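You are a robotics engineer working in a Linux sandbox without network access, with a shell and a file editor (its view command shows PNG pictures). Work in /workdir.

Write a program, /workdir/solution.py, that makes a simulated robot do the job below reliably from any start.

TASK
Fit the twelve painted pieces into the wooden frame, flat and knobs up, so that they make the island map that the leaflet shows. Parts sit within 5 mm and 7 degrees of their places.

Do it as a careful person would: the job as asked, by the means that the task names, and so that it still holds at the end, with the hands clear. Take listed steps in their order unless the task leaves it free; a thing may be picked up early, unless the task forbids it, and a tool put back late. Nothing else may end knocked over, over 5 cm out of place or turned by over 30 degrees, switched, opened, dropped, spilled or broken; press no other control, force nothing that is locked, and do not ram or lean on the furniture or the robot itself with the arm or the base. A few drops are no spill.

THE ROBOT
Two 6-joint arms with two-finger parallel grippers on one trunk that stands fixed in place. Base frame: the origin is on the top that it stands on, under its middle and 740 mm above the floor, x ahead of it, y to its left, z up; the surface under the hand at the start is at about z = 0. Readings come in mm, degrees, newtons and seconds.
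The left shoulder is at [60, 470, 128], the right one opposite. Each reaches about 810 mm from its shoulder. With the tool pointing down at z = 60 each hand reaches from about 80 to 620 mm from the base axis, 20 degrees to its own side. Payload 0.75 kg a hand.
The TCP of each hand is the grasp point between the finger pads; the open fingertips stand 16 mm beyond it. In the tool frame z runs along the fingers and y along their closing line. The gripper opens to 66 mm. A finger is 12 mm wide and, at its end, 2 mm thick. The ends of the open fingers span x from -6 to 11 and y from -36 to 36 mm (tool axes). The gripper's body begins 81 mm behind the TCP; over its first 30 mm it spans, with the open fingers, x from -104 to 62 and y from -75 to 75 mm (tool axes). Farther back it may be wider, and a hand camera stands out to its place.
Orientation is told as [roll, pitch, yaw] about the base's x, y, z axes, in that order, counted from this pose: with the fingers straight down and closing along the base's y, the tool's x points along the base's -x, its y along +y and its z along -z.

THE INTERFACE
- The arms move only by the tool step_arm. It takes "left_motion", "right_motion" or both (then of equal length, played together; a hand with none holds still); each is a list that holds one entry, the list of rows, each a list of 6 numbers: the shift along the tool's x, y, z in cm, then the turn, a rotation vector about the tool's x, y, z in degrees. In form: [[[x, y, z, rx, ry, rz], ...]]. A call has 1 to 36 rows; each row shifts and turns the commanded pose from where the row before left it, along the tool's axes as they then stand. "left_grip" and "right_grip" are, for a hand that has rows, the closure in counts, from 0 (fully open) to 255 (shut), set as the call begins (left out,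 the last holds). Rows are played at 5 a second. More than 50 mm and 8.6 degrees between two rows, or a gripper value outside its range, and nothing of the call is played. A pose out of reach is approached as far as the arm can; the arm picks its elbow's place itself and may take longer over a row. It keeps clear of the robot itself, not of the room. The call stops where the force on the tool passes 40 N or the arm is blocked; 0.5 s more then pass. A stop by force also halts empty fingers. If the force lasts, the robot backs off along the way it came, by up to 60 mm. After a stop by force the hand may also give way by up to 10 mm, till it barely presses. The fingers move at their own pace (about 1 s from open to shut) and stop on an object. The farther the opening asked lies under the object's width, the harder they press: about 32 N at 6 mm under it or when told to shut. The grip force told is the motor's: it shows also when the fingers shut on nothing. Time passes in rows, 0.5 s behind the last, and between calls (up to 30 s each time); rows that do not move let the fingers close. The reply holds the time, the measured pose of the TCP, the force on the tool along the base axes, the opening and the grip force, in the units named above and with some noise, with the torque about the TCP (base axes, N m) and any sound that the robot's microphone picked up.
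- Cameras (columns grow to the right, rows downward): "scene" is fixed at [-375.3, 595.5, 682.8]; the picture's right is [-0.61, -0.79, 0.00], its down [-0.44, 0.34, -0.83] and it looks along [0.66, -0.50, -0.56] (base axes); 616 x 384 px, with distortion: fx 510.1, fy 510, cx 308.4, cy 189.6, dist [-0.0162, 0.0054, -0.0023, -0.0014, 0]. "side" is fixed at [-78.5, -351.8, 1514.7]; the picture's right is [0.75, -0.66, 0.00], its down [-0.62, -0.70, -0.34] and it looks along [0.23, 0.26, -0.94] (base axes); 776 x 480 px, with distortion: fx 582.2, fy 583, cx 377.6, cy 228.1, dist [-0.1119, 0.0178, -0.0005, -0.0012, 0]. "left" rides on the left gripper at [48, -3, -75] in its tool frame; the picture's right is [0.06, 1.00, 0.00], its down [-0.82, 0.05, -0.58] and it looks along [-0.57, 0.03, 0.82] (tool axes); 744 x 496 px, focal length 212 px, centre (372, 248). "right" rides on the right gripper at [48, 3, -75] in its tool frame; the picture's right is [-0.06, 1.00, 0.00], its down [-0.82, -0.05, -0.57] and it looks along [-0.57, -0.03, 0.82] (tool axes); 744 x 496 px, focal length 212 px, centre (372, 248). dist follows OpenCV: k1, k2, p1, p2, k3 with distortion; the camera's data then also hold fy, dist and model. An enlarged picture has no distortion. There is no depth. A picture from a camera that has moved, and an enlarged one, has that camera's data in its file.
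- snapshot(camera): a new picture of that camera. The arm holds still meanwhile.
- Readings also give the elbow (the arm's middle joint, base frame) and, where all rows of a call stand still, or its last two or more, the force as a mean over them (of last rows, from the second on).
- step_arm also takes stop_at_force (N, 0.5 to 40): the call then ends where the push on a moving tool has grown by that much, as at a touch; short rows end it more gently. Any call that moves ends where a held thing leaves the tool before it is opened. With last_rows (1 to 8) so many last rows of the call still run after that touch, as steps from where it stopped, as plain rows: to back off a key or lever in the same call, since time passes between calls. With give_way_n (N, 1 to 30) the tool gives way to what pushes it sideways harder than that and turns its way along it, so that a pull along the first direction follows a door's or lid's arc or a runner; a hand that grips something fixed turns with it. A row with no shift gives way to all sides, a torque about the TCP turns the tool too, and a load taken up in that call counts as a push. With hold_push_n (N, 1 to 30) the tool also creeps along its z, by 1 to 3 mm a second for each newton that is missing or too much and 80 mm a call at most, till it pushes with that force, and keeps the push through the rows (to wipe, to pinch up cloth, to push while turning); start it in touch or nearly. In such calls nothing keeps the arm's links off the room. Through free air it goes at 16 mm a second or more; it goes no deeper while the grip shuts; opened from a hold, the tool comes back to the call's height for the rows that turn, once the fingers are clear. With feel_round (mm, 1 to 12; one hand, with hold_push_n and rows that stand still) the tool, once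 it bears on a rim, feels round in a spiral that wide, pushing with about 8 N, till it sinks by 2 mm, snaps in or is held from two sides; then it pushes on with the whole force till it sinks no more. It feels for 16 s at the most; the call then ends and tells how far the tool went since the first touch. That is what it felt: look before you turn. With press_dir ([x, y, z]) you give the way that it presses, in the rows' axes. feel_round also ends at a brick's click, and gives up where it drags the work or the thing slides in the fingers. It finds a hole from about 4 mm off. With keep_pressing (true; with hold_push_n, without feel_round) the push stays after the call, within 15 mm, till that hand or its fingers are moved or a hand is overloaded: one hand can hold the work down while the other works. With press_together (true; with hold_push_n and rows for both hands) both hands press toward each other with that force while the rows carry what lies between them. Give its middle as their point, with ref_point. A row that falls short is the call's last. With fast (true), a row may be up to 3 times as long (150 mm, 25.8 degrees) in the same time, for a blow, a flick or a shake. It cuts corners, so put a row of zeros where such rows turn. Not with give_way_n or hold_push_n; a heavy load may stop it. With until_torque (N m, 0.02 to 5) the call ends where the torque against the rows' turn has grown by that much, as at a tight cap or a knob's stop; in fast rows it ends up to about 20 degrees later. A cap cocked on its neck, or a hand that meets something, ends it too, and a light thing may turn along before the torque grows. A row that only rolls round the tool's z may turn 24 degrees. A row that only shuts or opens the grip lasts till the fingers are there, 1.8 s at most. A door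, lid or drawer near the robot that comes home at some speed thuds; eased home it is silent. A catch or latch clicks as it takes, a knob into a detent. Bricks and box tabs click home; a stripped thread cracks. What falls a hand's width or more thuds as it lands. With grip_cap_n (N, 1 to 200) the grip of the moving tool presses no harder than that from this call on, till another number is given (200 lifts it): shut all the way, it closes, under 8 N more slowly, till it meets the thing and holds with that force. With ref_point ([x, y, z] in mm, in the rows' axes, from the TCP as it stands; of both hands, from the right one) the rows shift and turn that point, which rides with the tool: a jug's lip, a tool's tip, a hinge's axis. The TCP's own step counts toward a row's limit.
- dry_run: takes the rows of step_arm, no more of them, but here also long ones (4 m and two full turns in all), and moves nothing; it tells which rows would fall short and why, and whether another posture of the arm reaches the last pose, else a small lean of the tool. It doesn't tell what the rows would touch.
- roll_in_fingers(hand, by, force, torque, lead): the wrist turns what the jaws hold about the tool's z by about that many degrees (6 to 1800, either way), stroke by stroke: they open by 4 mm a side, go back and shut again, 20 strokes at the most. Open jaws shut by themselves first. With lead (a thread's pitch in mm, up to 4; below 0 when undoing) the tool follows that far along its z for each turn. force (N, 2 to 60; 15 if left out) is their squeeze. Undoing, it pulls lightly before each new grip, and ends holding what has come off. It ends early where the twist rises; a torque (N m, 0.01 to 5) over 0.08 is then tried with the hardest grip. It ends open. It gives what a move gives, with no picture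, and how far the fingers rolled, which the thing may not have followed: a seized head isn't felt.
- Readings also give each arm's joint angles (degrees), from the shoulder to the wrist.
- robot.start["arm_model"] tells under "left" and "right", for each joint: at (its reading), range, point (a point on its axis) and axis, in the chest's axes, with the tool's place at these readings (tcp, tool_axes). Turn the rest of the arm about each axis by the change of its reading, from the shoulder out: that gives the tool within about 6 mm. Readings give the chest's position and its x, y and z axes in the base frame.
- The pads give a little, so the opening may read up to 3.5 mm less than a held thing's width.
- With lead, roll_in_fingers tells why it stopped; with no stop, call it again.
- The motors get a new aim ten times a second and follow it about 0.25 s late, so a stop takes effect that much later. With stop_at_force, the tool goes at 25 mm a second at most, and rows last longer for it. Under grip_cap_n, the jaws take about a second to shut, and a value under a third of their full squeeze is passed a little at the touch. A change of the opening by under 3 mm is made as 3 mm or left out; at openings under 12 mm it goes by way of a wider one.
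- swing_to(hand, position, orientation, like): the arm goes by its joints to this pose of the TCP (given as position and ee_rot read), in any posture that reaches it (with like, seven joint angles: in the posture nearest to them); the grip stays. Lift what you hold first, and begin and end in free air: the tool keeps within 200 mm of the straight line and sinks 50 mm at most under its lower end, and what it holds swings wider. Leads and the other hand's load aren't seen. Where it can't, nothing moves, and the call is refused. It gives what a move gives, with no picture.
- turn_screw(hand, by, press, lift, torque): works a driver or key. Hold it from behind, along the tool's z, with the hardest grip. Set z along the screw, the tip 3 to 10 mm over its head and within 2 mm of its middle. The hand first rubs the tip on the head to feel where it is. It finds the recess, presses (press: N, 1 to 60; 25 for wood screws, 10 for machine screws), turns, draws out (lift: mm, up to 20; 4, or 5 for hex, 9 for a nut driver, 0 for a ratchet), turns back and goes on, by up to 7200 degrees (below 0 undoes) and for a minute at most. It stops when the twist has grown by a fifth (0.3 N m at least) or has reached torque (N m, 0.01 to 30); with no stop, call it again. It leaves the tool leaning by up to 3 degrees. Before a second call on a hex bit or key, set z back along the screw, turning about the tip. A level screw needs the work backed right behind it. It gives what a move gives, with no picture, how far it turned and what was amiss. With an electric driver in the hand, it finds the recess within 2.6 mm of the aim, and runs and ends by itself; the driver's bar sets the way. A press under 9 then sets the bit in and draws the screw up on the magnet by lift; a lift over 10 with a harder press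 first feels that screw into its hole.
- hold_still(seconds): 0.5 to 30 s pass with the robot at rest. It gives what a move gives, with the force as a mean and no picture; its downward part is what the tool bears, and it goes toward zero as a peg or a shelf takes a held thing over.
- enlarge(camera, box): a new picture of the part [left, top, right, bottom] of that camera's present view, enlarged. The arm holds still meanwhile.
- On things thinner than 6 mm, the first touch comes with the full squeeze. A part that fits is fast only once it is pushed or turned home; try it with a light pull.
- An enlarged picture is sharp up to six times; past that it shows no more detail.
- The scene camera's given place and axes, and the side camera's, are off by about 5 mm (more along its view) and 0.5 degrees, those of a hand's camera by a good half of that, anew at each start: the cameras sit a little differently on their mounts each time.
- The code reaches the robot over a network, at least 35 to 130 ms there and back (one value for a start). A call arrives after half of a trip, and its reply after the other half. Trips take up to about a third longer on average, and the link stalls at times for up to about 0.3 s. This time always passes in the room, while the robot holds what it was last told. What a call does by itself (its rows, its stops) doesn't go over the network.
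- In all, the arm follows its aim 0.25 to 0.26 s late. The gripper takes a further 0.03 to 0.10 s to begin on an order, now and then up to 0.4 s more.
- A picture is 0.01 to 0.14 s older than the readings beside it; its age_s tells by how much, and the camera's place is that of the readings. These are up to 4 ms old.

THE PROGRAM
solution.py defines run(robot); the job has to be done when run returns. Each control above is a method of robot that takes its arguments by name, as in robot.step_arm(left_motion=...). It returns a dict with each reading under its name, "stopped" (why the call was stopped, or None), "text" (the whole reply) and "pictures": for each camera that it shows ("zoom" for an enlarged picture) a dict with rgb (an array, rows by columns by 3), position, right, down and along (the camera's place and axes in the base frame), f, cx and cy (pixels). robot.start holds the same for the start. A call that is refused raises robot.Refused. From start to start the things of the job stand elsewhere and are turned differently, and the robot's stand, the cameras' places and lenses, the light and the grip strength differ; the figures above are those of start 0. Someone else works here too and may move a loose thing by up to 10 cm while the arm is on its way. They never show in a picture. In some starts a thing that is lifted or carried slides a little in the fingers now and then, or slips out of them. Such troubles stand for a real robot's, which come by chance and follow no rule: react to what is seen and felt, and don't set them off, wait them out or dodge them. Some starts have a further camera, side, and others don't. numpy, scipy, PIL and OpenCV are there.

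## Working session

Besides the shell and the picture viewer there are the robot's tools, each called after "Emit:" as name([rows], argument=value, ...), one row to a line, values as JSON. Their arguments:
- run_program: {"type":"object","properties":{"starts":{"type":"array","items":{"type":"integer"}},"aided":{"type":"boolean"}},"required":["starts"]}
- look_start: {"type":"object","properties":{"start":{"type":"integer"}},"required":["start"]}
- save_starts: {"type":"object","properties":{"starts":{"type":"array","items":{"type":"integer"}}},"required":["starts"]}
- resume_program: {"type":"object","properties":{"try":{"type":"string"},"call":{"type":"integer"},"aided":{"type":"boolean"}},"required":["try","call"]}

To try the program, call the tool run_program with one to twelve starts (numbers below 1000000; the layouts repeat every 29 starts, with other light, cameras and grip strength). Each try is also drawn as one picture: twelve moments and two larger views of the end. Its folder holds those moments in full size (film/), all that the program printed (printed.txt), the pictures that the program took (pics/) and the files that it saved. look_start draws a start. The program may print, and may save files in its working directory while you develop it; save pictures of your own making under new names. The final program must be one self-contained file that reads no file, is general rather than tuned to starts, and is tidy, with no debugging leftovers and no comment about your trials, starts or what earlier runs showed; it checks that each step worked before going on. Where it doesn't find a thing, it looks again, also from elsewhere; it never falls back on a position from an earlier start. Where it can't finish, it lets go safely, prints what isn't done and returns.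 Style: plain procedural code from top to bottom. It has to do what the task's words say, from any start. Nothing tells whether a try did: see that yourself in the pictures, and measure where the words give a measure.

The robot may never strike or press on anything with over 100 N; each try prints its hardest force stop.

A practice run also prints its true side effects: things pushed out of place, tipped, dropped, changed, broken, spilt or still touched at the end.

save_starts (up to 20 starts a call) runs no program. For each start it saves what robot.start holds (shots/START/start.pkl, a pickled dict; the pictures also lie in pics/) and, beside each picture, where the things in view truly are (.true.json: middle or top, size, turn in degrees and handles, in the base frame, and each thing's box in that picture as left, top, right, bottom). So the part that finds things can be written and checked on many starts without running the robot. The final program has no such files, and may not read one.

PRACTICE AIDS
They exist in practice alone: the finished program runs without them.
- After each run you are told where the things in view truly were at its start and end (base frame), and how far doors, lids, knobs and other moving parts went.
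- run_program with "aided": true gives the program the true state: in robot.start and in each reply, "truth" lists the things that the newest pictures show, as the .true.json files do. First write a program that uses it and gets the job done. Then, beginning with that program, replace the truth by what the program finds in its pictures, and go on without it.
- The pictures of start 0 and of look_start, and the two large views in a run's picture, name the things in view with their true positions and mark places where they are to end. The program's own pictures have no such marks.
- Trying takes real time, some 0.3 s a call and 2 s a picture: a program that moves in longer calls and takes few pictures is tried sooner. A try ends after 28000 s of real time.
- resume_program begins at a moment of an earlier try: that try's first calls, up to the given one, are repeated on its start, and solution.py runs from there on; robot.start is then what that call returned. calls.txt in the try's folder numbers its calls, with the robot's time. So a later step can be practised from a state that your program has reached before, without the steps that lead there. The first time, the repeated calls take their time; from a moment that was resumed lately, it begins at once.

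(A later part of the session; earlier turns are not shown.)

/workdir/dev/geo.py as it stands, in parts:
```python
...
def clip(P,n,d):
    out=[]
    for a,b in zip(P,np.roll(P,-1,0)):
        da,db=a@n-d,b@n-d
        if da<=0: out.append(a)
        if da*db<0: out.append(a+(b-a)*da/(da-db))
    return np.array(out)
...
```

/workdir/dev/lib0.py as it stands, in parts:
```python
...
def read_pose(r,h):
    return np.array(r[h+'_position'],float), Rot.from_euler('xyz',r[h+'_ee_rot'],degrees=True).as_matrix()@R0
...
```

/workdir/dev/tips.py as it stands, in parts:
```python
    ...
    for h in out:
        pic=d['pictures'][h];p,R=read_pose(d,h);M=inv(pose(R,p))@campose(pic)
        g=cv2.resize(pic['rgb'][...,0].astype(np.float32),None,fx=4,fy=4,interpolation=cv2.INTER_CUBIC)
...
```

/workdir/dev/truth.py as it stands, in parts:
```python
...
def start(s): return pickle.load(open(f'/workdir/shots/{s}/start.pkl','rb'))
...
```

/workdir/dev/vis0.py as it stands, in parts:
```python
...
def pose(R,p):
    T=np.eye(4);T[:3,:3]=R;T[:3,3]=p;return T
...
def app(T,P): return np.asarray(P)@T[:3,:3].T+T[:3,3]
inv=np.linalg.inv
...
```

```bash
cd /workdir && python3 -c "
import sys;sys.path.insert(0,'dev')
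from show import *
from vis0 import *
from lib0 import read_pose
np.set_printoptions(linewidth=200,suppress=True,precision=2)
O,M=pickle.load(open('dev/obs2.pkl','rb'))
for h in('left','right'):
    J=[o for o in O if o['h']==h and o['tag'][0]=='j']
    Ms=[inv(pose(*read_pose(o['read'],h)[::-1]))@o['C'] for o in J]
    P=app(inv(J[0]['Ct']),[307,-60,24])
    a=np.array([app(o['C'],P)-app(o['Ct'],P) for o in J]);b=np.array([app(pose(*read_pose(o['read'],h)[::-1])@Ms[0],P)-app(o['Ct'],P) for o in J])
    print(h,len(J),'cam',np.diff(a,axis=0).std(0),'tool',np.diff(b,axis=0).std(0))
    for o,m,x,y in list(zip(J,Ms,a,b))[:30]: print(o['tag'],o['read'][h+'_position'],o['read'][h+'_joint angles'],m[:3,3],x-a[0],y-b[0])
"
```

```text
left 108 cam [0.2  0.18 0.22] tool [0.16 0.16 0.2 ]
j0 [285.8, 20.4, 91.9] [63.3, 32.3, 0.0, 68.9, 0.1, 79.3, 43.3] [ 47.75  -2.32 -75.18] [0. 0. 0.] [0. 0. 0.]
j0 [283.1, 17.2, 91.9] [63.9, 32.3, 0.0, 68.8, -0.3, 78.9, 43.3] [ 48.09  -2.29 -75.08] [-0.45 -0.04  0.1 ] [ 0.01 -0.11  0.2 ]
j0 [280.6, 15.9, 91.8] [64.2, 32.4, 0.0, 68.8, -0.3, 78.9, 43.4] [ 48.02  -2.33 -74.98] [-0.31 -0.05 -0.03] [ 0.14 -0.15  0.26]
j0 [277.9, 14.6, 91.4] [64.6, 32.4, 0.0, 68.8, -0.3, 78.9, 43.4] [ 48.03  -2.57 -75.28] [-0.53 -0.28  0.01] [-0.06 -0.18 -0.02]
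j0 [274.8, 12.8, 91.6] [65.0, 32.4, 0.0, 68.8, -0.3, 78.9, 43.4] [ 48.01  -2.37 -74.78] [-0.28 -0.23 -0.12] [ 0.05 -0.23  0.27]
j0 [274.8, 12.9, 91.4] [65.0, 32.4, 0.0, 68.8, -0.3, 78.9, 43.3] [ 48.04  -2.36 -74.88] [-0.33 -0.13 -0.1 ] [ 0.06 -0.14  0.2 ]
j0 [277.9, 14.2, 91.4] [64.6, 32.4, 0.0, 68.8, -0.3, 78.8, 43.3] [ 47.86  -2.21 -74.96] [-0.32 -0.12  0.1 ] [ 0.04 -0.2   0.4 ]
j0 [282.2, 16.1, 91.1] [64.0, 32.4, 0.0, 68.9, -0.3, 78.8, 43.2] [ 48.25  -2.08 -75.08] [-0.33 -0.04  0.13] [-0.05 -0.4   0.15]
j0 [285.5, 18.0, 91.2] [63.6, 32.4, 0.0, 68.9, -0.3, 78.7, 43.2] [ 47.8   -2.49 -74.76] [-0.07 -0.07  0.  ] [ 0.15 -0.1   0.6 ]
j0 [288.4, 19.5, 90.3] [63.2, 32.4, 0.0, 69.0, -0.3, 78.6, 43.2] [ 47.87  -2.28 -75.16] [-0.16  0.    0.13] [ 0.05 -0.16  0.26]
j0 [291.2, 22.6, 90.5] [62.8, 32.4, 0.0, 69.0, -0.3, 79.0, 43.1] [ 47.96  -2.15 -75.04] [-0.11  0.09  0.01] [0.24 0.07 0.1 ]
j0 [293.9, 23.9, 90.6] [62.5, 32.4, 0.0, 69.0, -0.3, 79.0, 43.1] [ 47.96  -2.54 -74.84] [ 0.1  -0.06 -0.15] [0.5  0.25 0.12]
j0 [297.3, 25.7, 90.5] [62.0, 32.4, 0.0, 69.0, -0.3, 79.0, 43.1] [ 47.73  -2.46 -75.14] [ 0.29  0.21 -0.06] [0.26 0.18 0.07]
j0 [300.5, 27.1, 90.6] [61.6, 32.4, 0.0, 69.0, -0.3, 79.0, 43.1] [ 47.85  -2.15 -75.23] [0.41 0.32 0.14] [0.35 0.03 0.11]
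j0 [299.6, 26.6, 90.7] [61.7, 32.4, 0.0, 68.9, -0.3, 79.0, 43.2] [ 47.97  -2.34 -75.12] [0.02 0.16 0.07] [0.56 0.12 0.28]
j0 [296.5, 24.4, 90.7] [62.2, 32.4, 0.0, 68.9, -0.3, 79.0, 43.2] [ 48.26  -2.14 -74.92] [-0.    0.26 -0.21] [ 0.65 -0.2   0.24]
j0 [294.2, 23.1, 90.9] [62.5, 32.5, 0.0, 68.8, -0.3, 79.1, 43.2] [ 48.06  -2.32 -75.12] [0.15 0.01 0.21] [ 0.61 -0.14  0.37]
j0 [290.5, 21.3, 90.7] [62.9, 32.5, 0.0, 68.8, -0.3, 79.1, 43.2] [ 47.79  -2.46 -75.32] [-0.03 -0.17  0.16] [ 0.35 -0.01  0.12]
j1 [291.0, 20.0, 89.9] [62.9, 32.5, 0.0, 68.8, -0.2, 78.6, 43.2] [ 48.11  -2.06 -74.98] [-0.08  0.15 -0.15] [ 0.24 -0.18  0.05]
j1 [290.1, 21.7, 84.2] [63.0, 33.2, 0.0, 68.8, -0.3, 79.0, 43.2] [ 47.83  -2.41 -75.13] [ 0.11  0.07 -0.09] [0.34 0.08 0.05]
j1 [290.0, 20.6, 82.7] [63.0, 33.4, 0.0, 68.8, -0.3, 78.8, 43.3] [ 48.14  -2.36 -74.81] [-0.4   0.27 -0.93] [ 0.19  0.04 -0.38]
j1 [289.4, 20.3, 80.1] [63.1, 33.6, 0.0, 68.9, -0.3, 78.6, 43.3] [ 47.96  -2.41 -75.05] [-0.05  0.   -0.04] [ 0.06 -0.05  0.08]
j1 [288.8, 21.5, 75.1] [63.1, 34.2, 0.0, 68.9, -0.3, 78.9, 43.3] [ 47.82  -2.15 -74.7 ] [ 0.21  0.13 -0.53] [ 0.23 -0.19  0.04]
j1 [288.6, 21.8, 75.1] [63.1, 34.2, 0.0, 68.9, -0.3, 79.0, 43.3] [ 48.17  -2.3  -75.02] [-0.22  0.01 -0.22] [ 0.22 -0.22 -0.  ]
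j1 [288.8, 22.0, 75.3] [63.1, 34.2, 0.0, 68.8, -0.3, 79.1, 43.3] [ 48.23  -2.3  -75.03] [-0.23  0.02 -0.17] [ 0.21 -0.14 -0.04]
j1 [289.2, 21.5, 75.4] [63.1, 34.2, 0.0, 68.7, -0.4, 78.9, 43.3] [ 48.01  -2.33 -75.39] [-0.04  0.11 -0.16] [ 0.3   0.19 -0.44]
j1 [289.2, 21.4, 75.6] [63.1, 34.2, 0.0, 68.7, -0.4, 78.9, 43.3] [ 48.01  -2.46 -75.38] [-0.    0.03 -0.17] [ 0.26  0.06 -0.37]
j1 [289.4, 21.4, 77.8] [63.1, 34.0, 0.0, 68.6, -0.4, 79.1, 43.4] [ 47.9   -2.31 -75.04] [ 0.05  0.27 -0.41] [ 0.32  0.16 -0.19]
j1 [289.2, 20.7, 80.6] [63.1, 33.7, 0.0, 68.6, -0.3, 79.1, 43.4] [ 48.    -2.05 -75.  ] [ 0.09  0.27 -0.15] [ 0.26 -0.09  0.04]
j1 [288.8, 20.1, 84.5] [63.1, 33.3, 0.0, 68.6, -0.2, 79.1, 43.3] [ 47.78  -2.1  -75.22] [0.11 0.07 0.04] [ 0.03 -0.19  0.01]
right 108 cam [0.16 0.17 0.17] tool [0.15 0.12 0.16]
j0 [286.3, -139.5, 85.1] [55.5, 13.4, 0.0, 100.5, 0.3, 66.5, 35.2] [ 47.97   2.45 -75.37] [0. 0. 0.] [0. 0. 0.]
j0 [283.9, -138.0, 85.4] [55.9, 13.3, 0.0, 100.5, 0.3, 66.5, 35.3] [ 48.08   2.73 -75.37] [-0.12  0.21  0.18] [0.08 0.03 0.21]
j0 [281.0, -136.5, 85.3] [56.4, 13.3, 0.0, 100.5, 0.3, 66.7, 35.4] [ 48.37   2.69 -75.49] [-0.34  0.08 -0.01] [ 0.23 -0.15 -0.18]
j0 [278.4, -134.6, 85.6] [56.8, 13.3, 0.0, 100.5, 0.2, 66.6, 35.4] [ 48.04   2.72 -75.37] [-0.2   0.16  0.01] [-0.05 -0.19 -0.08]
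j0 [276.8, -133.6, 85.5] [57.1, 13.3, 0.0, 100.5, 0.2, 66.6, 35.4] [ 47.89   2.49 -75.47] [ 0.18 -0.06 -0.19] [ 0.1  -0.14 -0.32]
j0 [277.3, -133.9, 85.9] [57.0, 13.3, 0.0, 100.5, 0.2, 66.6, 35.1] [ 47.99   2.91 -75.27] [-0.18  0.41 -0.13] [-0.   -0.12 -0.11]
j0 [279.6, -135.5, 86.1] [56.7, 13.3, 0.0, 100.4, 0.1, 66.7, 35.2] [ 47.96   2.85 -75.36] [-0.22  0.17 -0.06] [ 0.12 -0.3  -0.01]
j0 [281.7, -137.1, 86.2] [56.3, 13.2, 0.0, 100.4, 0.1, 66.7, 35.2] [ 47.78   2.9  -75.27] [-0.1   0.29 -0.19] [-0.21 -0.16 -0.11]
j0 [284.3, -138.7, 86.5] [55.9, 13.2, 0.0, 100.4, 0.1, 66.8, 35.2] [ 48.07   2.86 -75.18] [-0.16  0.31 -0.27] [ 0.1  -0.06 -0.08]
j0 [286.7, -139.9, 86.7] [55.5, 13.2, 0.0, 100.4, 0.1, 66.7, 35.2] [ 48.12   2.51 -75.25] [-0.18  0.03 -0.06] [-0.06 -0.04 -0.01]
j0 [288.8, -141.3, 86.8] [55.1, 13.2, 0.0, 100.4, 0.1, 66.7, 35.3] [ 48.     2.47 -75.25] [-0.13  0.17 -0.12] [-0.09  0.09 -0.05]
j0 [290.4, -142.6, 86.9] [54.8, 13.2, 0.0, 100.4, 0.1, 66.8, 35.3] [ 47.91   2.9  -75.36] [-0.12  0.25 -0.08] [-0.07 -0.25 -0.12]
j0 [292.7, -144.2, 87.1] [54.4, 13.2, 0.0, 100.4, 0.1, 66.8, 35.3] [ 47.79   2.89 -75.24] [-0.09  0.32 -0.21] [-0.   -0.11  0.  ]
j0 [295.1, -145.9, 87.3] [54.0, 13.2, 0.0, 100.3, 0.1, 66.8, 35.3] [ 47.75   2.66 -75.14] [-0.03  0.29 -0.22] [ 0.06 -0.07  0.07]
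j0 [295.1, -146.0, 87.4] [54.0, 13.1, 0.0, 100.4, 0.1, 66.8, 35.4] [ 47.69   2.77 -75.14] [ 0.01  0.31 -0.23] [-0.   -0.12  0.04]
j0 [292.7, -144.2, 87.4] [54.4, 13.1, 0.0, 100.4, 0.1, 66.8, 35.4] [ 47.71   2.69 -75.14] [ 0.01  0.33 -0.27] [-0.04 -0.11 -0.07]
j0 [290.5, -142.3, 87.6] [54.9, 13.1, 0.0, 100.3, 0.1, 66.8, 35.5] [ 48.3    2.49 -75.14] [-0.23 -0.05 -0.2 ] [ 0.17 -0.1  -0.01]
j0 [288.6, -140.8, 87.4] [55.2, 13.1, 0.0, 100.3, 0.1, 66.8, 35.5] [ 48.22   2.61 -75.44] [-0.23  0.22 -0.21] [ 0.17 -0.05 -0.36]
j1 [288.7, -140.7, 87.5] [55.2, 13.1, 0.0, 100.3, 0.1, 66.7, 35.3] [ 48.15   2.73 -75.32] [-0.13  0.2  -0.28] [ 0.24  0.03 -0.16]
j1 [288.6, -140.5, 86.9] [55.2, 13.2, 0.0, 100.3, 0.1, 66.7, 35.3] [ 48.09   2.53 -74.84] [-0.25  0.04 -0.78] [ 0.05 -0.02 -0.2 ]
j1 [288.8, -140.4, 86.0] [55.2, 13.3, 0.0, 100.3, 0.1, 66.6, 35.3] [ 48.15   2.65 -75.44] [-0.18  0.15 -0.16] [ 0.08 -0.17 -0.34]
j1 [288.4, -140.8, 83.3] [55.2, 13.7, 0.0, 100.4, 0.1, 66.6, 35.4] [ 47.81   2.66 -75.3 ] [-0.02  0.06 -0.11] [-0.05 -0.12  0.03]
j1 [288.3, -140.9, 80.4] [55.2, 14.1, 0.0, 100.4, 0.1, 66.6, 35.4] [ 48.08   2.56 -75.37] [-0.19  0.25 -0.1 ] [ 0.25  0.05 -0.04]
j1 [287.5, -142.0, 80.2] [55.2, 14.2, 0.0, 100.4, 0.1, 66.9, 35.4] [ 48.01   2.5  -75.35] [-0.08  0.14  0.04] [-0.04  0.04  0.01]
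j1 [287.3, -142.2, 80.3] [55.2, 14.2, 0.0, 100.3, 0.1, 67.0, 35.4] [ 47.75   2.62 -75.36] [-0.02  0.22 -0.01] [-0.08  0.05  0.09]
j1 [287.5, -142.0, 80.4] [55.2, 14.1, 0.0, 100.3, 0.1, 67.0, 35.3] [ 47.91   2.55 -75.36] [-0.03  0.22 -0.01] [ 0.02 -0.02 -0.04]
j1 [287.8, -141.4, 81.8] [55.2, 14.0, 0.0, 100.3, 0.0, 66.8, 35.4] [ 47.95   2.76 -75.09] [-0.25  0.34 -0.04] [-0.21  0.06  0.23]
j1 [287.8, -141.3, 82.1] [55.2, 14.0, 0.0, 100.3, 0.0, 66.8, 35.4] [ 47.98   2.67 -74.99] [-0.26  0.32 -0.11] [-0.27  0.05  0.17]
j1 [288.2, -141.1, 86.3] [55.2, 13.3, 0.0, 100.3, 0.0, 66.9, 35.5] [ 47.91   2.55 -75.18] [-0.01  0.07 -0.21] [-0.13 -0.14 -0.13]
j1 [287.5, -140.5, 89.5] [55.2, 12.9, 0.0, 100.3, 0.3, 66.9, 34.9] [ 47.86   2.96 -75.22] [-0.16  0.32 -0.2 ] [-0.17 -0.28 -0.15]
```

```bash
cd /workdir && python3 - <<'E'
rows=open('dev/paint.txt').read().split('\n')
def put(r,c,s): rows[r]=rows[r][:c]+s+rows[r][c+len(s):]
put(11,15,'-');put(12,49,'-');put(17,61,'-');put(30,40,'=====');put(31,37,'""====');put(31,45,'========');put(36,32,'oo"');put(37,31,'oo');put(38,63,'.---');put(40,57,'..---');put(41,55,'.-');put(45,46,'~')
open('dev/paint2.txt','w').write('\n'.join(r.replace('"',',') for r in rows))
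print(set(len(r) for r in rows))
E
cat > dev/a_head.py <<'E'
"""Fit the twelve pieces of the island map into their wooden frame.

The hand cameras find the frame, the leaflet and the pieces. Each piece is taken by its knob,
measured in the fingers, lowered into its gap and slid against its neighbours, row by row as
the leaflet shows.

Lengths are in mm, angles in degrees, and poses are 4 x 4 matrices. The frame's axes run along
the map (x to its right, y to its top) from the middle of its underside. A piece has the same
axes, from the point of its underside below the knob.
"""
from itertools import product
from types import SimpleNamespace

import cv2
import numpy as np
from numpy.linalg import inv, norm
from scipy.ndimage import gaussian_filter1d
from scipy.optimize import least_squares
from scipy.spatial.transform import Rotation

# The leaflet's map, one letter to CELL mm, and each letter's colour as log(R/G) and log(B/G)
# against the table top.
CELL = 3.0
MAP = """
@MAP@
""".split()
PAINT = {
    "~": (-0.56, 0.34), "-": (-0.35, 0.22), "o": (-0.57, 0.54),    # sea, shallows, lake
    ".": (0.04, -0.24), ",": (-0.20, -0.65), "=": (0.13, -0.62),   # sand, grass, field
    "^": (-0.53, -0.24), "A": (0.11, 0.04), "*": (-0.05, 0.13),    # forest, rock, white
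    "r": (0.86, -0.28), "p": (0.36, 0.59),                         # red, purple
}
# The map is cut midway between these points, one to a piece: far row first, left to right.
SEEDS = np.array([
    (-84.16, 58.04), (-32.93, 46.94), (21.02, 62.95), (79.98, 51.95),
    (-88.15, 1.97), (-28.92, -5.98), (36.00, 12.99), (88.06, -8.95),
    (-74.14, -55.05), (-17.94, -62.09), (30.97, -40.10), (82.03, -63.09),
])
MAP_HALF = np.array([108.0, 81.0])
WOOD_INSET, PAINT_INSET = 0.42, 0.75      # of a piece's body and of its paint from the cut
THICKNESS = 8.0
FRAME_HALF = np.array([124.5, 97.5])
RIM_WIDTH, RIM_TOP, FLOOR = 16.0, 24.0, 16.0
WALL_BEHIND_FRAME = 390.0
LEAFLET_HALF_WIDTH, LEAFLET_DEPTH, LEAFLET_HEIGHT, LEAFLET_LEAN = 210.0, 195.0, 265.0, 30.0
LEAFLET_MAPS = ((133.5, 69.0, 0.49, 0.49), (-5.0, 77.0, 0.49, 0.42))   # middle and scale

SHOULDER = np.array([60.0, 470.0, 128.0])
UPPER_ARM, FOREARM, HAND = 305.9, 300.0, 200.0
REACH = 596.0
# Joints: azimuth, upper arm's rise, elbow's bend, forearm's roll, wrist's pitch, tool's spin.
JOINT_RANGE = np.array([(-165, 11, 0, -100, 12, -168), (165, 175, 160, 100, 122, 168)])
# How far a joint's command has to lead it, going down and going up, to overcome its friction.
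FRICTION = np.array([(-0.25, -0.5, -0.6, -0.3, -0.3, -0.3), (0.25, 1.25, 0.65, 0.3, 0.3, 0.3)])
FINGERTIP = np.array([8.0, 33.7, 16.0])   # the open finger's corner that its camera sees
HAND_BOXES = (
    ((-22, 22), (-75, 75), (-111, -81)),    # rail
    ((-18, 18), (-50, 50), (-81, -60)),     # roots of the fingers
    ((22, 64), (-14, 14), (-95, -68)),      # camera
    ((-104, -22), (-28, 28), (-111, -81)),  # bracket
    ((-130, -50), (-28, 28), (-155, -105)),
    ((-40, 35), (-35, 35), (-200, -111)),   # wrist
)
WIDE, AJAR, SHUT = 0, 125, 255            # grip counts
MARGIN = 10.0                             # kept between the arm and anything tall
CARRY_HEIGHT = 60.0                       # of a carried piece's underside
APPROACH = 50.0                           # the hand looks at a piece from this far back
PACKING = 0.011                           # the places shrink by this much toward the top left


class Trouble(Exception):
    """A step did not work out as it should."""


# ---------------------------------------------------------------- poses

def pose(turn, place):
    result = np.eye(4)
    result[:3, :3], result[:3, 3] = turn, place
    return result


def shift(x=0.0, y=0.0, z=0.0):
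    return pose(np.eye(3), (x, y, z))


def turned(axes, angles):
    return pose(Rotation.from_euler(axes, angles, degrees=True).as_matrix(), 0)


def planar(x, y, yaw, z=0.0):
    return shift(x, y, z) @ turned("Z", yaw)


def twist(change):
    """The pose that a shift and a rotation vector make."""
    return pose(Rotation.from_rotvec(change[3:], degrees=True).as_matrix(), change[:3])


def untwist(frame):
    return np.r_[frame[:3, 3], Rotation.from_matrix(frame[:3, :3]).as_rotvec(degrees=True)]


def apply(frame, points):
    return np.asarray(points) @ frame[:3, :3].T + frame[:3, 3]


def heading(frame):
    return np.degrees(np.arctan2(frame[1, 0] - frame[0, 1], frame[0, 0] + frame[1, 1]))


def tilt(frame):
    return np.degrees(np.arccos(min(1.0, frame[2, 2])))


def levelled(frame, z):
    return planar(frame[0, 3], frame[1, 3], heading(frame), z)


def downward(yaw, pitch=0.0):
    """The tool pointing down; a positive pitch swings the fingers away from the camera's side."""
    return turned("ZY", (yaw, 180 - pitch))


def raised(points, z):
    return np.concatenate([points, np.full(points.shape[:-1] + (1,), z)], axis=-1)


# ---------------------------------------------------------------- shapes of the puzzle

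def rectangle(half):
    return np.array([(-1, -1), (1, -1), (1, 1), (-1, 1)]) * half


def cut_normal(index, other):
    across = SEEDS[other] - SEEDS[index]
    return across / norm(across)


def cell_outline(index, inset):
    """The corners of one piece on the map, counter-clockwise."""
    corners = rectangle(MAP_HALF - inset)
    for other in set(range(len(SEEDS))) - {index}:
        beyond = (corners - (SEEDS[index] + SEEDS[other]) / 2) @ cut_normal(index, other) + inset
        kept = []
        for a, b, at_a, at_b in zip(corners, np.roll(corners, -1, 0), beyond, np.roll(beyond, -1)):
            if at_a <= 0:
                kept.append(a)
            if at_a * at_b < 0:
                kept.append(a + (b - a) * at_a / (at_a - at_b))
        corners = np.array(kept)
    return corners


def side_normals(corners):
    sides = np.roll(corners, -1, 0) - corners
    return sides[:, ::-1] * (1, -1) / norm(sides, axis=1, keepdims=True)


def outside_by(corners, points):
    """How far points lie outside a convex outline; negative inside it."""
    return ((points[..., None, :] - corners) * side_normals(corners)).sum(-1).max(-1)


def outline_points(corners, end_gap):
    """Points 1 mm apart along an outline, short of its corners, and their outward normals."""
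    points, normals = [], []
    for a, b, normal in zip(corners, np.roll(corners, -1, 0), side_normals(corners)):
        for along in np.arange(end_gap, norm(b - a) - end_gap):
            points.append(a + (b - a) * along / norm(b - a))
            normals.append(normal)
    return np.array(points), np.array(normals)


def letters_at(points):
    cells = ((points * (1, -1) + MAP_HALF) // CELL).astype(int)
    cells = np.clip(cells, 0, (len(MAP[0]) - 1, len(MAP) - 1))
    return np.array([list(row) for row in MAP])[cells[..., 1], cells[..., 0]]


def paint_at(points):
    letters = letters_at(points)
    colours = np.zeros(letters.shape + (3,))
    for letter, colour in PAINT.items():
        colours[letters == letter, :2] = colour
    return colours


def grid(xs, ys):
    return np.stack(np.meshgrid(xs, ys), axis=-1)


def centred_grid(half_x, half_y):
    return grid(*(CELL * np.arange(-(half // CELL), half // CELL + 1) for half in (half_x, half_y)))


def make_pattern(colours, weights):
    """A kernel whose correlation with colour_layers is 1 less the relative squared error."""
    weights = weights[..., None]
    kernel = np.concatenate([2 * weights * colours, -weights], axis=-1)
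    return (kernel / (weights * colours ** 2).sum()).astype(np.float32)


def piece_pattern(knob, outline, yaw):
    points = centred_grid(48, 48) @ turned("Z", yaw)[:2, :2]
    outside = outside_by(outline, points)
    weights = np.select([norm(points, axis=-1) < 9, outside < 0, outside < 6], [0.0, 1.0, 0.5])
    return make_pattern(paint_at(points + knob) * (outside < 0)[..., None], weights)


def frame_pattern(yaw):
    points = centred_grid(165, 165) @ turned("Z", yaw)[:2, :2]
    outside = outside_by(rectangle(FRAME_HALF), points)
    on_rim = (outside < 0) & (outside > -RIM_WIDTH)
    weights = np.select([outside < -RIM_WIDTH, outside < 0, outside < 20], [0.0, 1.0, 0.6])
    return make_pattern(on_rim[..., None] * np.array([0.25, -0.1, -0.2]), weights)


def leaflet_pattern():
    """The leaflet's lowest 135 mm, where it shows the finished map twice."""
    points = centred_grid(LEAFLET_HALF_WIDTH, 66) + (0, 69)
    colours = np.zeros(points.shape[:2] + (3,))
    for x, y, *scale in LEAFLET_MAPS:
        on_map = (points - (x, y)) / scale
        inside = outside_by(rectangle(MAP_HALF), on_map) < 0
        colours[inside] = 0.8 * paint_at(on_map[inside])
    return make_pattern(colours, 1.0 * (points[..., 0] > -72))


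def make_marks(points, z, normals, contrasts, skyline=False):
    """Marks are points on a body's level edges, one to a row. The columns hold the point, the
    edge's normal, the mix of colours that falls along the normal, and whether the edge counts
    only while the wall below it is out of sight."""
    contrasts = np.broadcast_to(contrasts, (len(points), 3))
    contrasts = contrasts / norm(contrasts, axis=1, keepdims=True)
    return np.c_[raised(points, z), raised(normals, 0), contrasts, np.full(len(points), skyline)]


def moved_marks(frame, marks):
    return np.c_[apply(frame, marks[:, :3]), marks[:, 3:6] @ frame[:3, :3].T, marks[:, 6:]]


def rim_marks():
    outer, outward = outline_points(rectangle(FRAME_HALF), 4)
    inner, into_rim = outline_points(rectangle(FRAME_HALF - RIM_WIDTH), 6)
    return make_marks(np.r_[outer, inner], RIM_TOP, np.r_[outward, -into_rim], (0.4, -1, 0), True)


def make_piece(index):
    cut = cell_outline(index, WOOD_INSET)
    moments = cv2.moments(cut.astype(np.float32))
    knob = np.array([moments["m10"], moments["m01"]]) / moments["m00"]
    points, normals = outline_points(cell_outline(index, PAINT_INSET), 2.5)
    letters = letters_at(points - normals)
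    blue, green = np.isin(letters, list("~-o")), np.isin(letters, list(",^.="))
    contrasts = np.where(blue[:, None], (-1, 1, 0), (-1, 2, -1))
    return SimpleNamespace(
        index=index, name=f"piece {index % 4 + 1} of row {index // 4 + 1}",
        knob=knob, outline=cut - knob,
        patterns={yaw: piece_pattern(knob, cut - knob, yaw) for yaw in range(0, 360, 8)},
        edge_marks=make_marks(points - knob, THICKNESS, normals, contrasts)[blue | green],
        paint_marks=None,   # edges within the painting, taken from the first close look
        pose=None,          # where it was last seen lying loose
        seat=None,          # its pose in the frame, once it is fitted
    )


def all_marks(piece):
    if piece.paint_marks is None:
        return piece.edge_marks
    return np.r_[piece.edge_marks, piece.paint_marks]


E
cat > dev/b_arm.py <<'E'
# ---------------------------------------------------------------- the arm's geometry

def forward(arm, joints):
    azimuth, rise, bend, roll, pitch, spin = joints
    return (shift(*arm.shoulder) @ turned("ZY", (azimuth, -rise)) @ shift(UPPER_ARM)
            @ turned("Y", bend) @ shift(FOREARM) @ turned("XYX", (roll, pitch, spin))
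            @ shift(HAND) @ turned("Y", 90))


def inverse(arm, tool):
    x, y, z = apply(tool, (0, 0, -HAND)) - arm.shoulder
    cosine = (x * x + y * y + z * z - UPPER_ARM ** 2 - FOREARM ** 2) / (2 * UPPER_ARM * FOREARM)
    bend = np.arccos(np.clip(cosine, -1, 1))
    rise = np.arctan2(z, np.hypot(x, y)) + np.arctan2(
        FOREARM * np.sin(bend), UPPER_ARM + FOREARM * np.cos(bend))
    azimuth, rise, bend = np.degrees([np.arctan2(y, x), rise, bend])
    wrist = turned("ZY", (azimuth, bend - rise)).T @ tool @ turned("Y", -90)
    return np.r_[azimuth, rise, bend, Rotation.from_matrix(wrist[:3, :3]).as_euler("XYX", True)]


def tool_pose(arm, joints=None):
    """Where the tool truly is when the joints read so; by default, now."""
    joints = arm.joints if joints is None else joints
    return shift(*arm.base_error) @ forward(arm, joints + arm.joint_error)


def joints_for(arm, tool):
    return inverse(arm, shift(*-arm.base_error) @ tool) - arm.joint_error


def read_tool(reply, side):
    turn = turned("xyz", reply[side + "_ee_rot"]) @ downward(0)
    return shift(*reply[side + "_position"]) @ turn


def camera_pose(shot):
    axes = np.column_stack([shot["right"], shot["down"], shot["along"]])
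    return pose(Rotation.from_matrix(axes).as_matrix(), shot["position"])


def make_arm(start, side, sign):
    tool, shot = read_tool(start, side), start["pictures"][side]
    arm = SimpleNamespace(
        side=side, sign=sign, shoulder=SHOULDER * (1, sign, 1),
        command=tool, lead=FRICTION.copy(), gap=start[side + "_finger_gap"],
        joint_error=np.zeros(6), base_error=np.zeros(3),
        mount=inv(tool) @ camera_pose(shot),     # the camera's pose in the tool's axes
        tint=np.ones(3),                         # the table's colour in this camera
        piece=None, hold=None,                   # what it holds, and its pose in the tool's axes
    )
    arm.joints = inverse(arm, tool)
    return arm


def box_points(box):
    spans = (np.linspace(low, high, int((high - low) // 30) + 2) for low, high in box)
    return list(product(*spans))


HAND_POINTS = np.concatenate([box_points(box) for box in HAND_BOXES])


def clearance(job, arm, tool):
    """The arm's distance from the nearest tall thing, or -inf where it cannot take the pose."""
    joints, wrist = joints_for(arm, tool), apply(tool, (0, 0, -HAND))
    if (norm(wrist - arm.shoulder) > REACH or np.any(joints < JOINT_RANGE[0])
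            or np.any(joints > JOINT_RANGE[1])):
        return -np.inf
    elbow = apply(turned("ZY", (joints[0], -joints[1])), (UPPER_ARM, 0, 0)) + arm.shoulder
    hand = apply(tool, HAND_POINTS)
    load = apply(tool, (0, 0, 20))
    points = np.vstack([hand, np.linspace(wrist, elbow, 8), load])
    radii = np.r_[np.zeros(len(hand)), np.full(8, 45), 38 if arm.piece else 25]
    x, y, z = points.T
    gaps = [np.hypot(x, y) - np.where(z < 100, 45, 28) - radii, job.wall - x - radii,
            hand[:, 2] - 35]
    if job.leaflet is not None:
        x, y, z = apply(inv(job.leaflet), points).T
        lean = np.radians(LEAFLET_LEAN)
        faces = np.array([np.abs(x) - LEAFLET_HALF_WIDTH, z * np.sin(lean) - y * np.cos(lean)])
        gaps.append(np.maximum(norm(np.maximum(faces, 0), axis=0), z - LEAFLET_HEIGHT) - radii)
    x, y, z = (hand - arm.shoulder).T
    gaps.append(np.maximum(np.hypot(x, y) - 62, z - 40))
    along = (elbow - arm.shoulder) / UPPER_ARM
    gaps.append(norm(np.cross(hand - arm.shoulder, along), axis=1) - 45)
    return min(gap.min() for gap in gaps)


def straight_path(arm, start, end):
    """Poses from start to end along a line; the tool turns the way that its joint allows."""
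    ends = []
    for tool in (start, end):
        joints = joints_for(arm, tool)
        yaw = joints[0] - joints[5]
        ends.append(np.r_[tool[:3, 3], untwist(tool @ downward(yaw).T)[3:], yaw])
    change = ends[1] - ends[0]
    count = int(max(norm(change[:3]) / 25, norm(change[3:]) / 6)) + 1
    return [shift(*at[:3]) @ twist(np.r_[0, 0, 0, at[3:6]]) @ downward(at[6])
            for at in np.linspace(*ends, count + 1)[1:]]


def route(job, arm, start, end):
    """A clear path between two poses in free air: straight, or by way of open ground."""
    margin = min(MARGIN, clearance(job, arm, start), clearance(job, arm, end)) - 3
    height = max(start[2, 3], end[2, 3])
    hubs = [np.array([x, y * arm.sign, height]) for x, y in
            ((200, 150), (260, 260), (340, 380), (460, 420), (140, 230), (300, 60))]
    known = {}

    def leg(a, b):
        key = (a.tobytes(), b.tobytes())
        if key not in known:
            path = straight_path(arm, a, b)
            clear = all(clearance(job, arm, tool) >= margin for tool in path[:-1])
            known[key] = path if clear else None
        return known[key]

    def length(stops):
        return sum(norm(a[:3, 3] - b[:3, 3]) + 30 for a, b in zip(stops, stops[1:]))

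    firsts = [[]] + [[pose(start[:3, :3], hub)] for hub in hubs]
    lasts = [[]] + [[pose(end[:3, :3], hub)] for hub in hubs]
    for stops in sorted(([start, *a, *b, end] for a in firsts for b in lasts), key=length):
        if all(leg(a, b) for a, b in zip(stops, stops[1:])):
            return [tool for a, b in zip(stops, stops[1:]) for tool in leg(a, b)]
    raise Trouble(f"no clear way for the {arm.side} arm")


# ---------------------------------------------------------------- moving

def take_reading(arm, reply):
    arm.joints = inverse(arm, read_tool(reply, arm.side))
    arm.gap = reply[arm.side + "_finger_gap"]


def play(job, arm, commands, grip=None):
    """Send commanded poses as rows, splitting those that are too long."""
    rows = []
    for command in commands:
        change = untwist(inv(arm.command) @ command)
        for left in range(int(max(norm(change[:3]) / 48, norm(change[3:]) / 8.4)) + 1, 0, -1):
            row = untwist(inv(arm.command) @ command) / left
            arm.command = arm.command @ twist(row)
            rows.append((row / (10, 10, 10, 1, 1, 1)).tolist())
    for first in range(0, len(rows), 36):
        order = {arm.side + "_motion": [rows[first:first + 36]]}
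        if grip is not None:
            order[arm.side + "_grip"] = grip
        reply = job.robot.step_arm(**order)
        take_reading(arm, reply)
        if reply["stopped"]:
            arm.command = read_tool(reply, arm.side)
            raise Trouble(f"the {arm.side} arm was stopped: {reply['stopped']}")


def rest(job, arm, grip=None):
    play(job, arm, [arm.command], grip)


def drive(job, arm, path, grip=None):
    """Follow a path of joint readings, with each command leading by the joint's friction."""
    steps = np.diff([arm.joints, *path], axis=0)
    leads = np.select([steps < 0, steps > 0], list(arm.lead), arm.lead.mean(axis=0))
    play(job, arm, [forward(arm, joints) for joints in path + leads], grip)


def move_straight(job, arm, goal, grip=None):
    path = straight_path(arm, tool_pose(arm), goal)
    drive(job, arm, [joints_for(arm, tool) for tool in path], grip)


def travel(job, arm, goal, grip=None):
    path = route(job, arm, tool_pose(arm), goal)
    drive(job, arm, [joints_for(arm, tool) for tool in path], grip)


def nudge(job, arm, change):
    """A small move of some joints, which also shows how far their commands have to lead."""
    before = arm.joints
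    drive(job, arm, [before + change])
    for joint in np.flatnonzero(change):
        way = np.sign(change[joint])
        short = np.clip(change[joint] - (arm.joints - before)[joint], -0.4, 0.4)
        stuck = (arm.joints - before)[joint] * way < 0.03
        lead = arm.lead[int(way > 0)]
        lead[joint] += 0.6 * short + (0.03 * way if stuck else 0)
    arm.lead = np.clip(arm.lead, FRICTION - 0.7, FRICTION + 0.7)


def miss_of(arm, goal, tool):
    """Shift of the fingertips and turn, in base axes, that would take a tool pose to the goal."""
    return np.r_[apply(goal, (0, 0, 20)) - apply(tool, (0, 0, 20)), untwist(goal @ inv(tool))[3:]]


def jacobian(arm):
    tool = tool_pose(arm)
    return np.column_stack([100 * miss_of(arm, tool_pose(arm, arm.joints + step), tool)
                            for step in np.eye(6) / 100])


def settle(job, arm, goal, slack, above=0.0, tries=25):
    """Bring the tool to where a sink by the shoulder alone, of about `above`, ends within
    `slack` of the goal. Waist, elbow and spin do the fine work, as they stick the least."""
    for _ in range(tries):
        slopes = jacobian(arm)
        miss = miss_of(arm, goal, tool_pose(arm))
        height = miss[2] + above
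        miss -= slopes[:, 1] * miss[2] / slopes[2, 1]
        off = np.array([norm(miss[:2]) / slack, abs(miss[5]) / slack, norm(miss[3:5]) / 1.0])
        if off.max() < 1 and abs(height) < 1.5:
            return True
        change, working, met = np.zeros(6), [0, 1, 2, 5], [0, 1, 2, 5]
        change[working] = np.linalg.solve(slopes[met][:, working], miss[met])
        if norm((miss - slopes @ change)[3:5]) > 0.9:
            change = np.linalg.solve(slopes, miss)
        change[1] += height / slopes[2, 1]
        effects = np.abs(change) * np.maximum(norm(slopes[:2], axis=0), np.abs(slopes[5]))
        needless = effects < 0.45 * slack
        needless[1] = abs(change[1] * slopes[2, 1]) < 1.2
        nudge(job, arm, np.where(needless, 0, change))
    return False


def sink(job, arm, z, slack=0.8):
    """Lower the tool to this height by the shoulder alone; returns how far it stays above."""
    lead = arm.lead.copy()
    for _ in range(4):
        above = tool_pose(arm)[2, 3] - z
        if above < slack:
            break
        nudge(job, arm, -np.eye(6)[1] * above / jacobian(arm)[2, 1])
    arm.lead = lead
    return tool_pose(arm)[2, 3] - z


def park(job, arm):
    tool = tool_pose(arm)
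    goal = shift(310, 440 * arm.sign, 190) @ downward(-10 * arm.sign)
    if norm(goal[:3, 3] - tool[:3, 3]) > 30:
        travel(job, arm, goal)


def turn_to(job, arm):
    """Give this arm the middle of the table."""
    for other in job.arms:
        if other is not arm:
            park(job, other)


def vantage(job, arm, target, distance, yaw, pitches=(0, 15, 30, 45)):
    """The pose nearest to this yaw from which the camera sees the target clear of the fingers."""
    sight = np.array([-0.1, 0, 0.995])
    target_in_tool = arm.mount[:3, 3] + distance * sight
    options = product(range(-180, 180, 15), enumerate(pitches))
    for turn, (_, pitch) in sorted(options, key=lambda o: abs(o[0]) + 40 * o[1][0]):
        tool = shift(*target) @ downward(yaw + turn, pitch) @ shift(*-target_in_tool)
        if tool[2, 3] > 85 and clearance(job, arm, tool) > MARGIN + 10:
            return tool
    return None


E
cat > dev/c_see.py <<'E'
# ---------------------------------------------------------------- pictures

def project(picture, points):
    local = apply(inv(picture.camera), points)
    return local[..., :2] / np.maximum(local[..., 2:], 1.0) * picture.focal + picture.centre


def blank_out(picture, corners):
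    cv2.fillPoly(picture.rgb, [np.round(corners).astype(np.int32)], (np.nan,) * 3)


def take_picture(job, arm, box=None):
    """A picture from the hand, with the table's colour as 1 and the fingers blanked out."""
    if box is None:
        reply = job.robot.snapshot(camera=arm.side)
    else:
        reply = job.robot.enlarge(camera=arm.side, box=[int(edge) for edge in box])
    shot = next(iter(reply["pictures"].values()))
    tool, half = tool_pose(arm), arm.gap / 2
    picture = SimpleNamespace(
        raw=shot["rgb"], rgb=(shot["rgb"] / arm.tint).astype(np.float32), camera=tool @ arm.mount,
        focal=shot["f"], centre=np.array([shot["cx"], shot["cy"]]) - 0.5)
    finger = np.array([(-140, half - 2), (11, half - 2), (11, half + 5), (-10, half + 115),
                       (-10, 400), (-900, 400)])
    fingers = raised(np.r_[finger, finger[::-1] * (1, -1)], FINGERTIP[2])
    blank_out(picture, project(picture, apply(tool, fingers)))
    return picture


def look(job, arm, close_to=None):
    """The whole view and an enlarged one, of a piece's place or else of the middle."""
    rest(job, arm)
    whole = take_picture(job, arm)
    middle, half = np.array([372, 150]), 110
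    if close_to is not None:
        middle = project(whole, close_to[:3, 3])
        half = np.clip(52 * whole.focal / apply(inv(whole.camera), close_to[:3, 3])[2], 42, 110)
    half = np.array([1.5 * half, half])
    middle = np.clip(middle, half, np.array(whole.rgb.shape[1::-1]) - half)
    return [whole, take_picture(job, arm, np.r_[middle - half, middle + half])]


def sample(picture, points):
    """The colours at a two-dimensional array of points; NaN where they are out of sight."""
    return cv2.remap(picture.rgb, project(picture, points).astype(np.float32), None,
                     cv2.INTER_LINEAR, borderValue=(np.nan,) * 3)


def colour_layers(picture, plane, points):
    """Two hues, the shade against the surroundings, and their sum of squares, over a grid."""
    colours = np.mean([sample(picture, apply(plane, raised(points + corner, 0)))
                       for corner in rectangle(CELL / 4)], axis=0)
    red, green, blue = np.moveaxis(np.log(colours + 0.04), -1, 0)
    seen = np.isfinite(green).astype(np.float32)
    around = cv2.blur(np.nan_to_num(green), (25, 25)) / (cv2.blur(seen, (25, 25)) + 1e-6)
    layers = np.nan_to_num([red - green, blue - green, np.clip(green - around, -0.5, 0.5) / 2])
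    return np.dstack([*layers, (layers ** 2).sum(axis=0)]).astype(np.float32)


def best_match(layers, points, patterns):
    """Score and pose on the plane of the best of these patterns, which are keyed by yaw."""
    best = (-np.inf, None)
    for yaw, pattern in patterns.items():
        _, score, _, (column, row) = cv2.minMaxLoc(cv2.matchTemplate(layers, pattern, cv2.TM_CCORR))
        if score > best[0]:
            x, y = points[row + pattern.shape[0] // 2, column + pattern.shape[1] // 2]
            best = (score, planar(x, y, yaw))
    return best


def edge_offsets(picture, marks, body, reach):
    """For each mark: how far along its normal the picture shows the edge, whether the mark is
    in sight, whether an edge was found, and a pixel's size there."""
    points, normals = marks[:, :3], marks[:, 3:6]
    pixel = np.maximum(apply(inv(picture.camera) @ body, points)[:, 2], 1) / picture.focal
    spacing = np.maximum(reach / 8, pixel / 2)
    steps = spacing[:, None] * np.arange(-11, 12)
    colours = sample(picture, apply(body, points[:, None] + steps[..., None] * normals[:, None]))
    profile = (colours * marks[:, None, 6:9]).sum(-1) / (colours.mean(axis=(1, 2))[:, None] + 0.05)
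    eye = apply(inv(body), picture.camera[:3, 3])
    walled = (marks[:, 9] > 0) & (((eye - points) * normals).sum(-1) > 0)
    in_sight = np.isfinite(profile).all(axis=1) & ~walled
    fall = -gaussian_filter1d(np.nan_to_num(profile), 1.5, axis=1, order=1, mode="nearest")
    rows, peak = np.arange(len(marks)), fall[:, 3:-3].argmax(axis=1) + 3
    before, at, after = (fall[rows, peak + step] for step in (-1, 0, 1))
    found = in_sight & (at > 0.012) & (at >= before) & (at >= after)
    between = 0.5 * (before - after) / np.minimum(before - 2 * at + after, -1e-9)
    return steps[rows, peak] + np.clip(between, -1, 1) * spacing, in_sight, found, pixel


def fit(pictures, marks, body, spread, reaches):
    """Refine a body's pose until its marks lie on edges, searching less far in each round.
    `spread` is how far the first guess may be off in each of the body's six freedoms."""
    guess, prior = body, np.diag(1 / np.maximum(spread, 1e-3) ** 2.0)
    for reach in reaches:
        slopes, offsets, weights, in_sight = [], [], [], 0
        for picture in pictures:
            offset, seen, found, pixel = edge_offsets(picture, marks, body, reach)
            points, normals = marks[found, :3], marks[found, 3:6]
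            rays = points - apply(inv(body), picture.camera[:3, 3])
            pulls = normals - np.outer((normals * rays).sum(-1) / rays[:, 2], (0, 0, 1))
            slopes.append(np.c_[pulls, np.radians(np.cross(points, pulls))])
            offsets.append(offset[found])
            weights.append(1 / (0.5 + (2 * pixel[found]) ** 2))
            in_sight += seen.sum()
        slopes, offsets, weights = map(np.concatenate, (slopes, offsets, weights))
        change, drift = np.zeros(6), untwist(inv(guess) @ body)
        for _ in range(6):
            trust = weights / (1 + ((offsets - slopes @ change) / (reach / 3)) ** 2) ** 2
            information = (slopes.T * trust) @ slopes + prior
            change = np.linalg.solve(information, (slopes.T * trust) @ offsets - prior @ drift)
        body = body @ twist(change)
    agreeing = np.sum(np.abs(offsets - slopes @ change) < 0.4)
    return SimpleNamespace(pose=body, covariance=inv(information), count=agreeing,
                           share=agreeing / max(in_sight, 1))


def learn_paint_marks(picture, piece, body):
    """Marks on the sharp edges within a piece's painting, from a close picture of it."""
    step = 0.25
    points = grid(*[np.arange(-45, 45, step)] * 2)
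    colours = sample(picture, apply(body, raised(points, THICKNESS)))
    eye = apply(inv(body), picture.camera[:3, 3])
    knob_top = -eye[:2] * 20 / (eye[2] - 28)
    usable = outside_by(piece.outline, points) < -2.5
    for part in np.linspace(0, 1, 5):
        usable &= norm(points - part * knob_top, axis=-1) > 10.5
    usable &= cv2.erode(np.isfinite(colours[..., 0]).astype(np.uint8), np.ones((15, 15))) > 0
    colours = cv2.GaussianBlur(np.nan_to_num(colours), (0, 0), 1.2)
    slopes = np.stack(np.gradient(colours, axis=(1, 0)), axis=-1)
    slopes /= colours.mean(axis=-1)[..., None, None] + 0.05
    strength = norm(slopes, axis=(2, 3))
    crest = usable & (strength > 0.04) & (strength >= cv2.dilate(strength, np.ones((1, 5)))) | \
        usable & (strength > 0.04) & (strength >= cv2.dilate(strength, np.ones((5, 1))))
    _, spaced = np.unique(np.floor(points[crest]), axis=0, return_index=True)
    contrasts, _, normals = np.linalg.svd(slopes[crest][spaced])
    marks = make_marks(points[crest][spaced], THICKNESS, normals[:, 0], -contrasts[..., 0])
    offsets, _, found, _ = edge_offsets(picture, marks, body, 0.7)
    marks[:, :3] += offsets[:, None] * marks[:, 3:6]
    return marks[found & (np.abs(offsets) < 0.3)]


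E
echo ok
```

```text
{72}
ok
```

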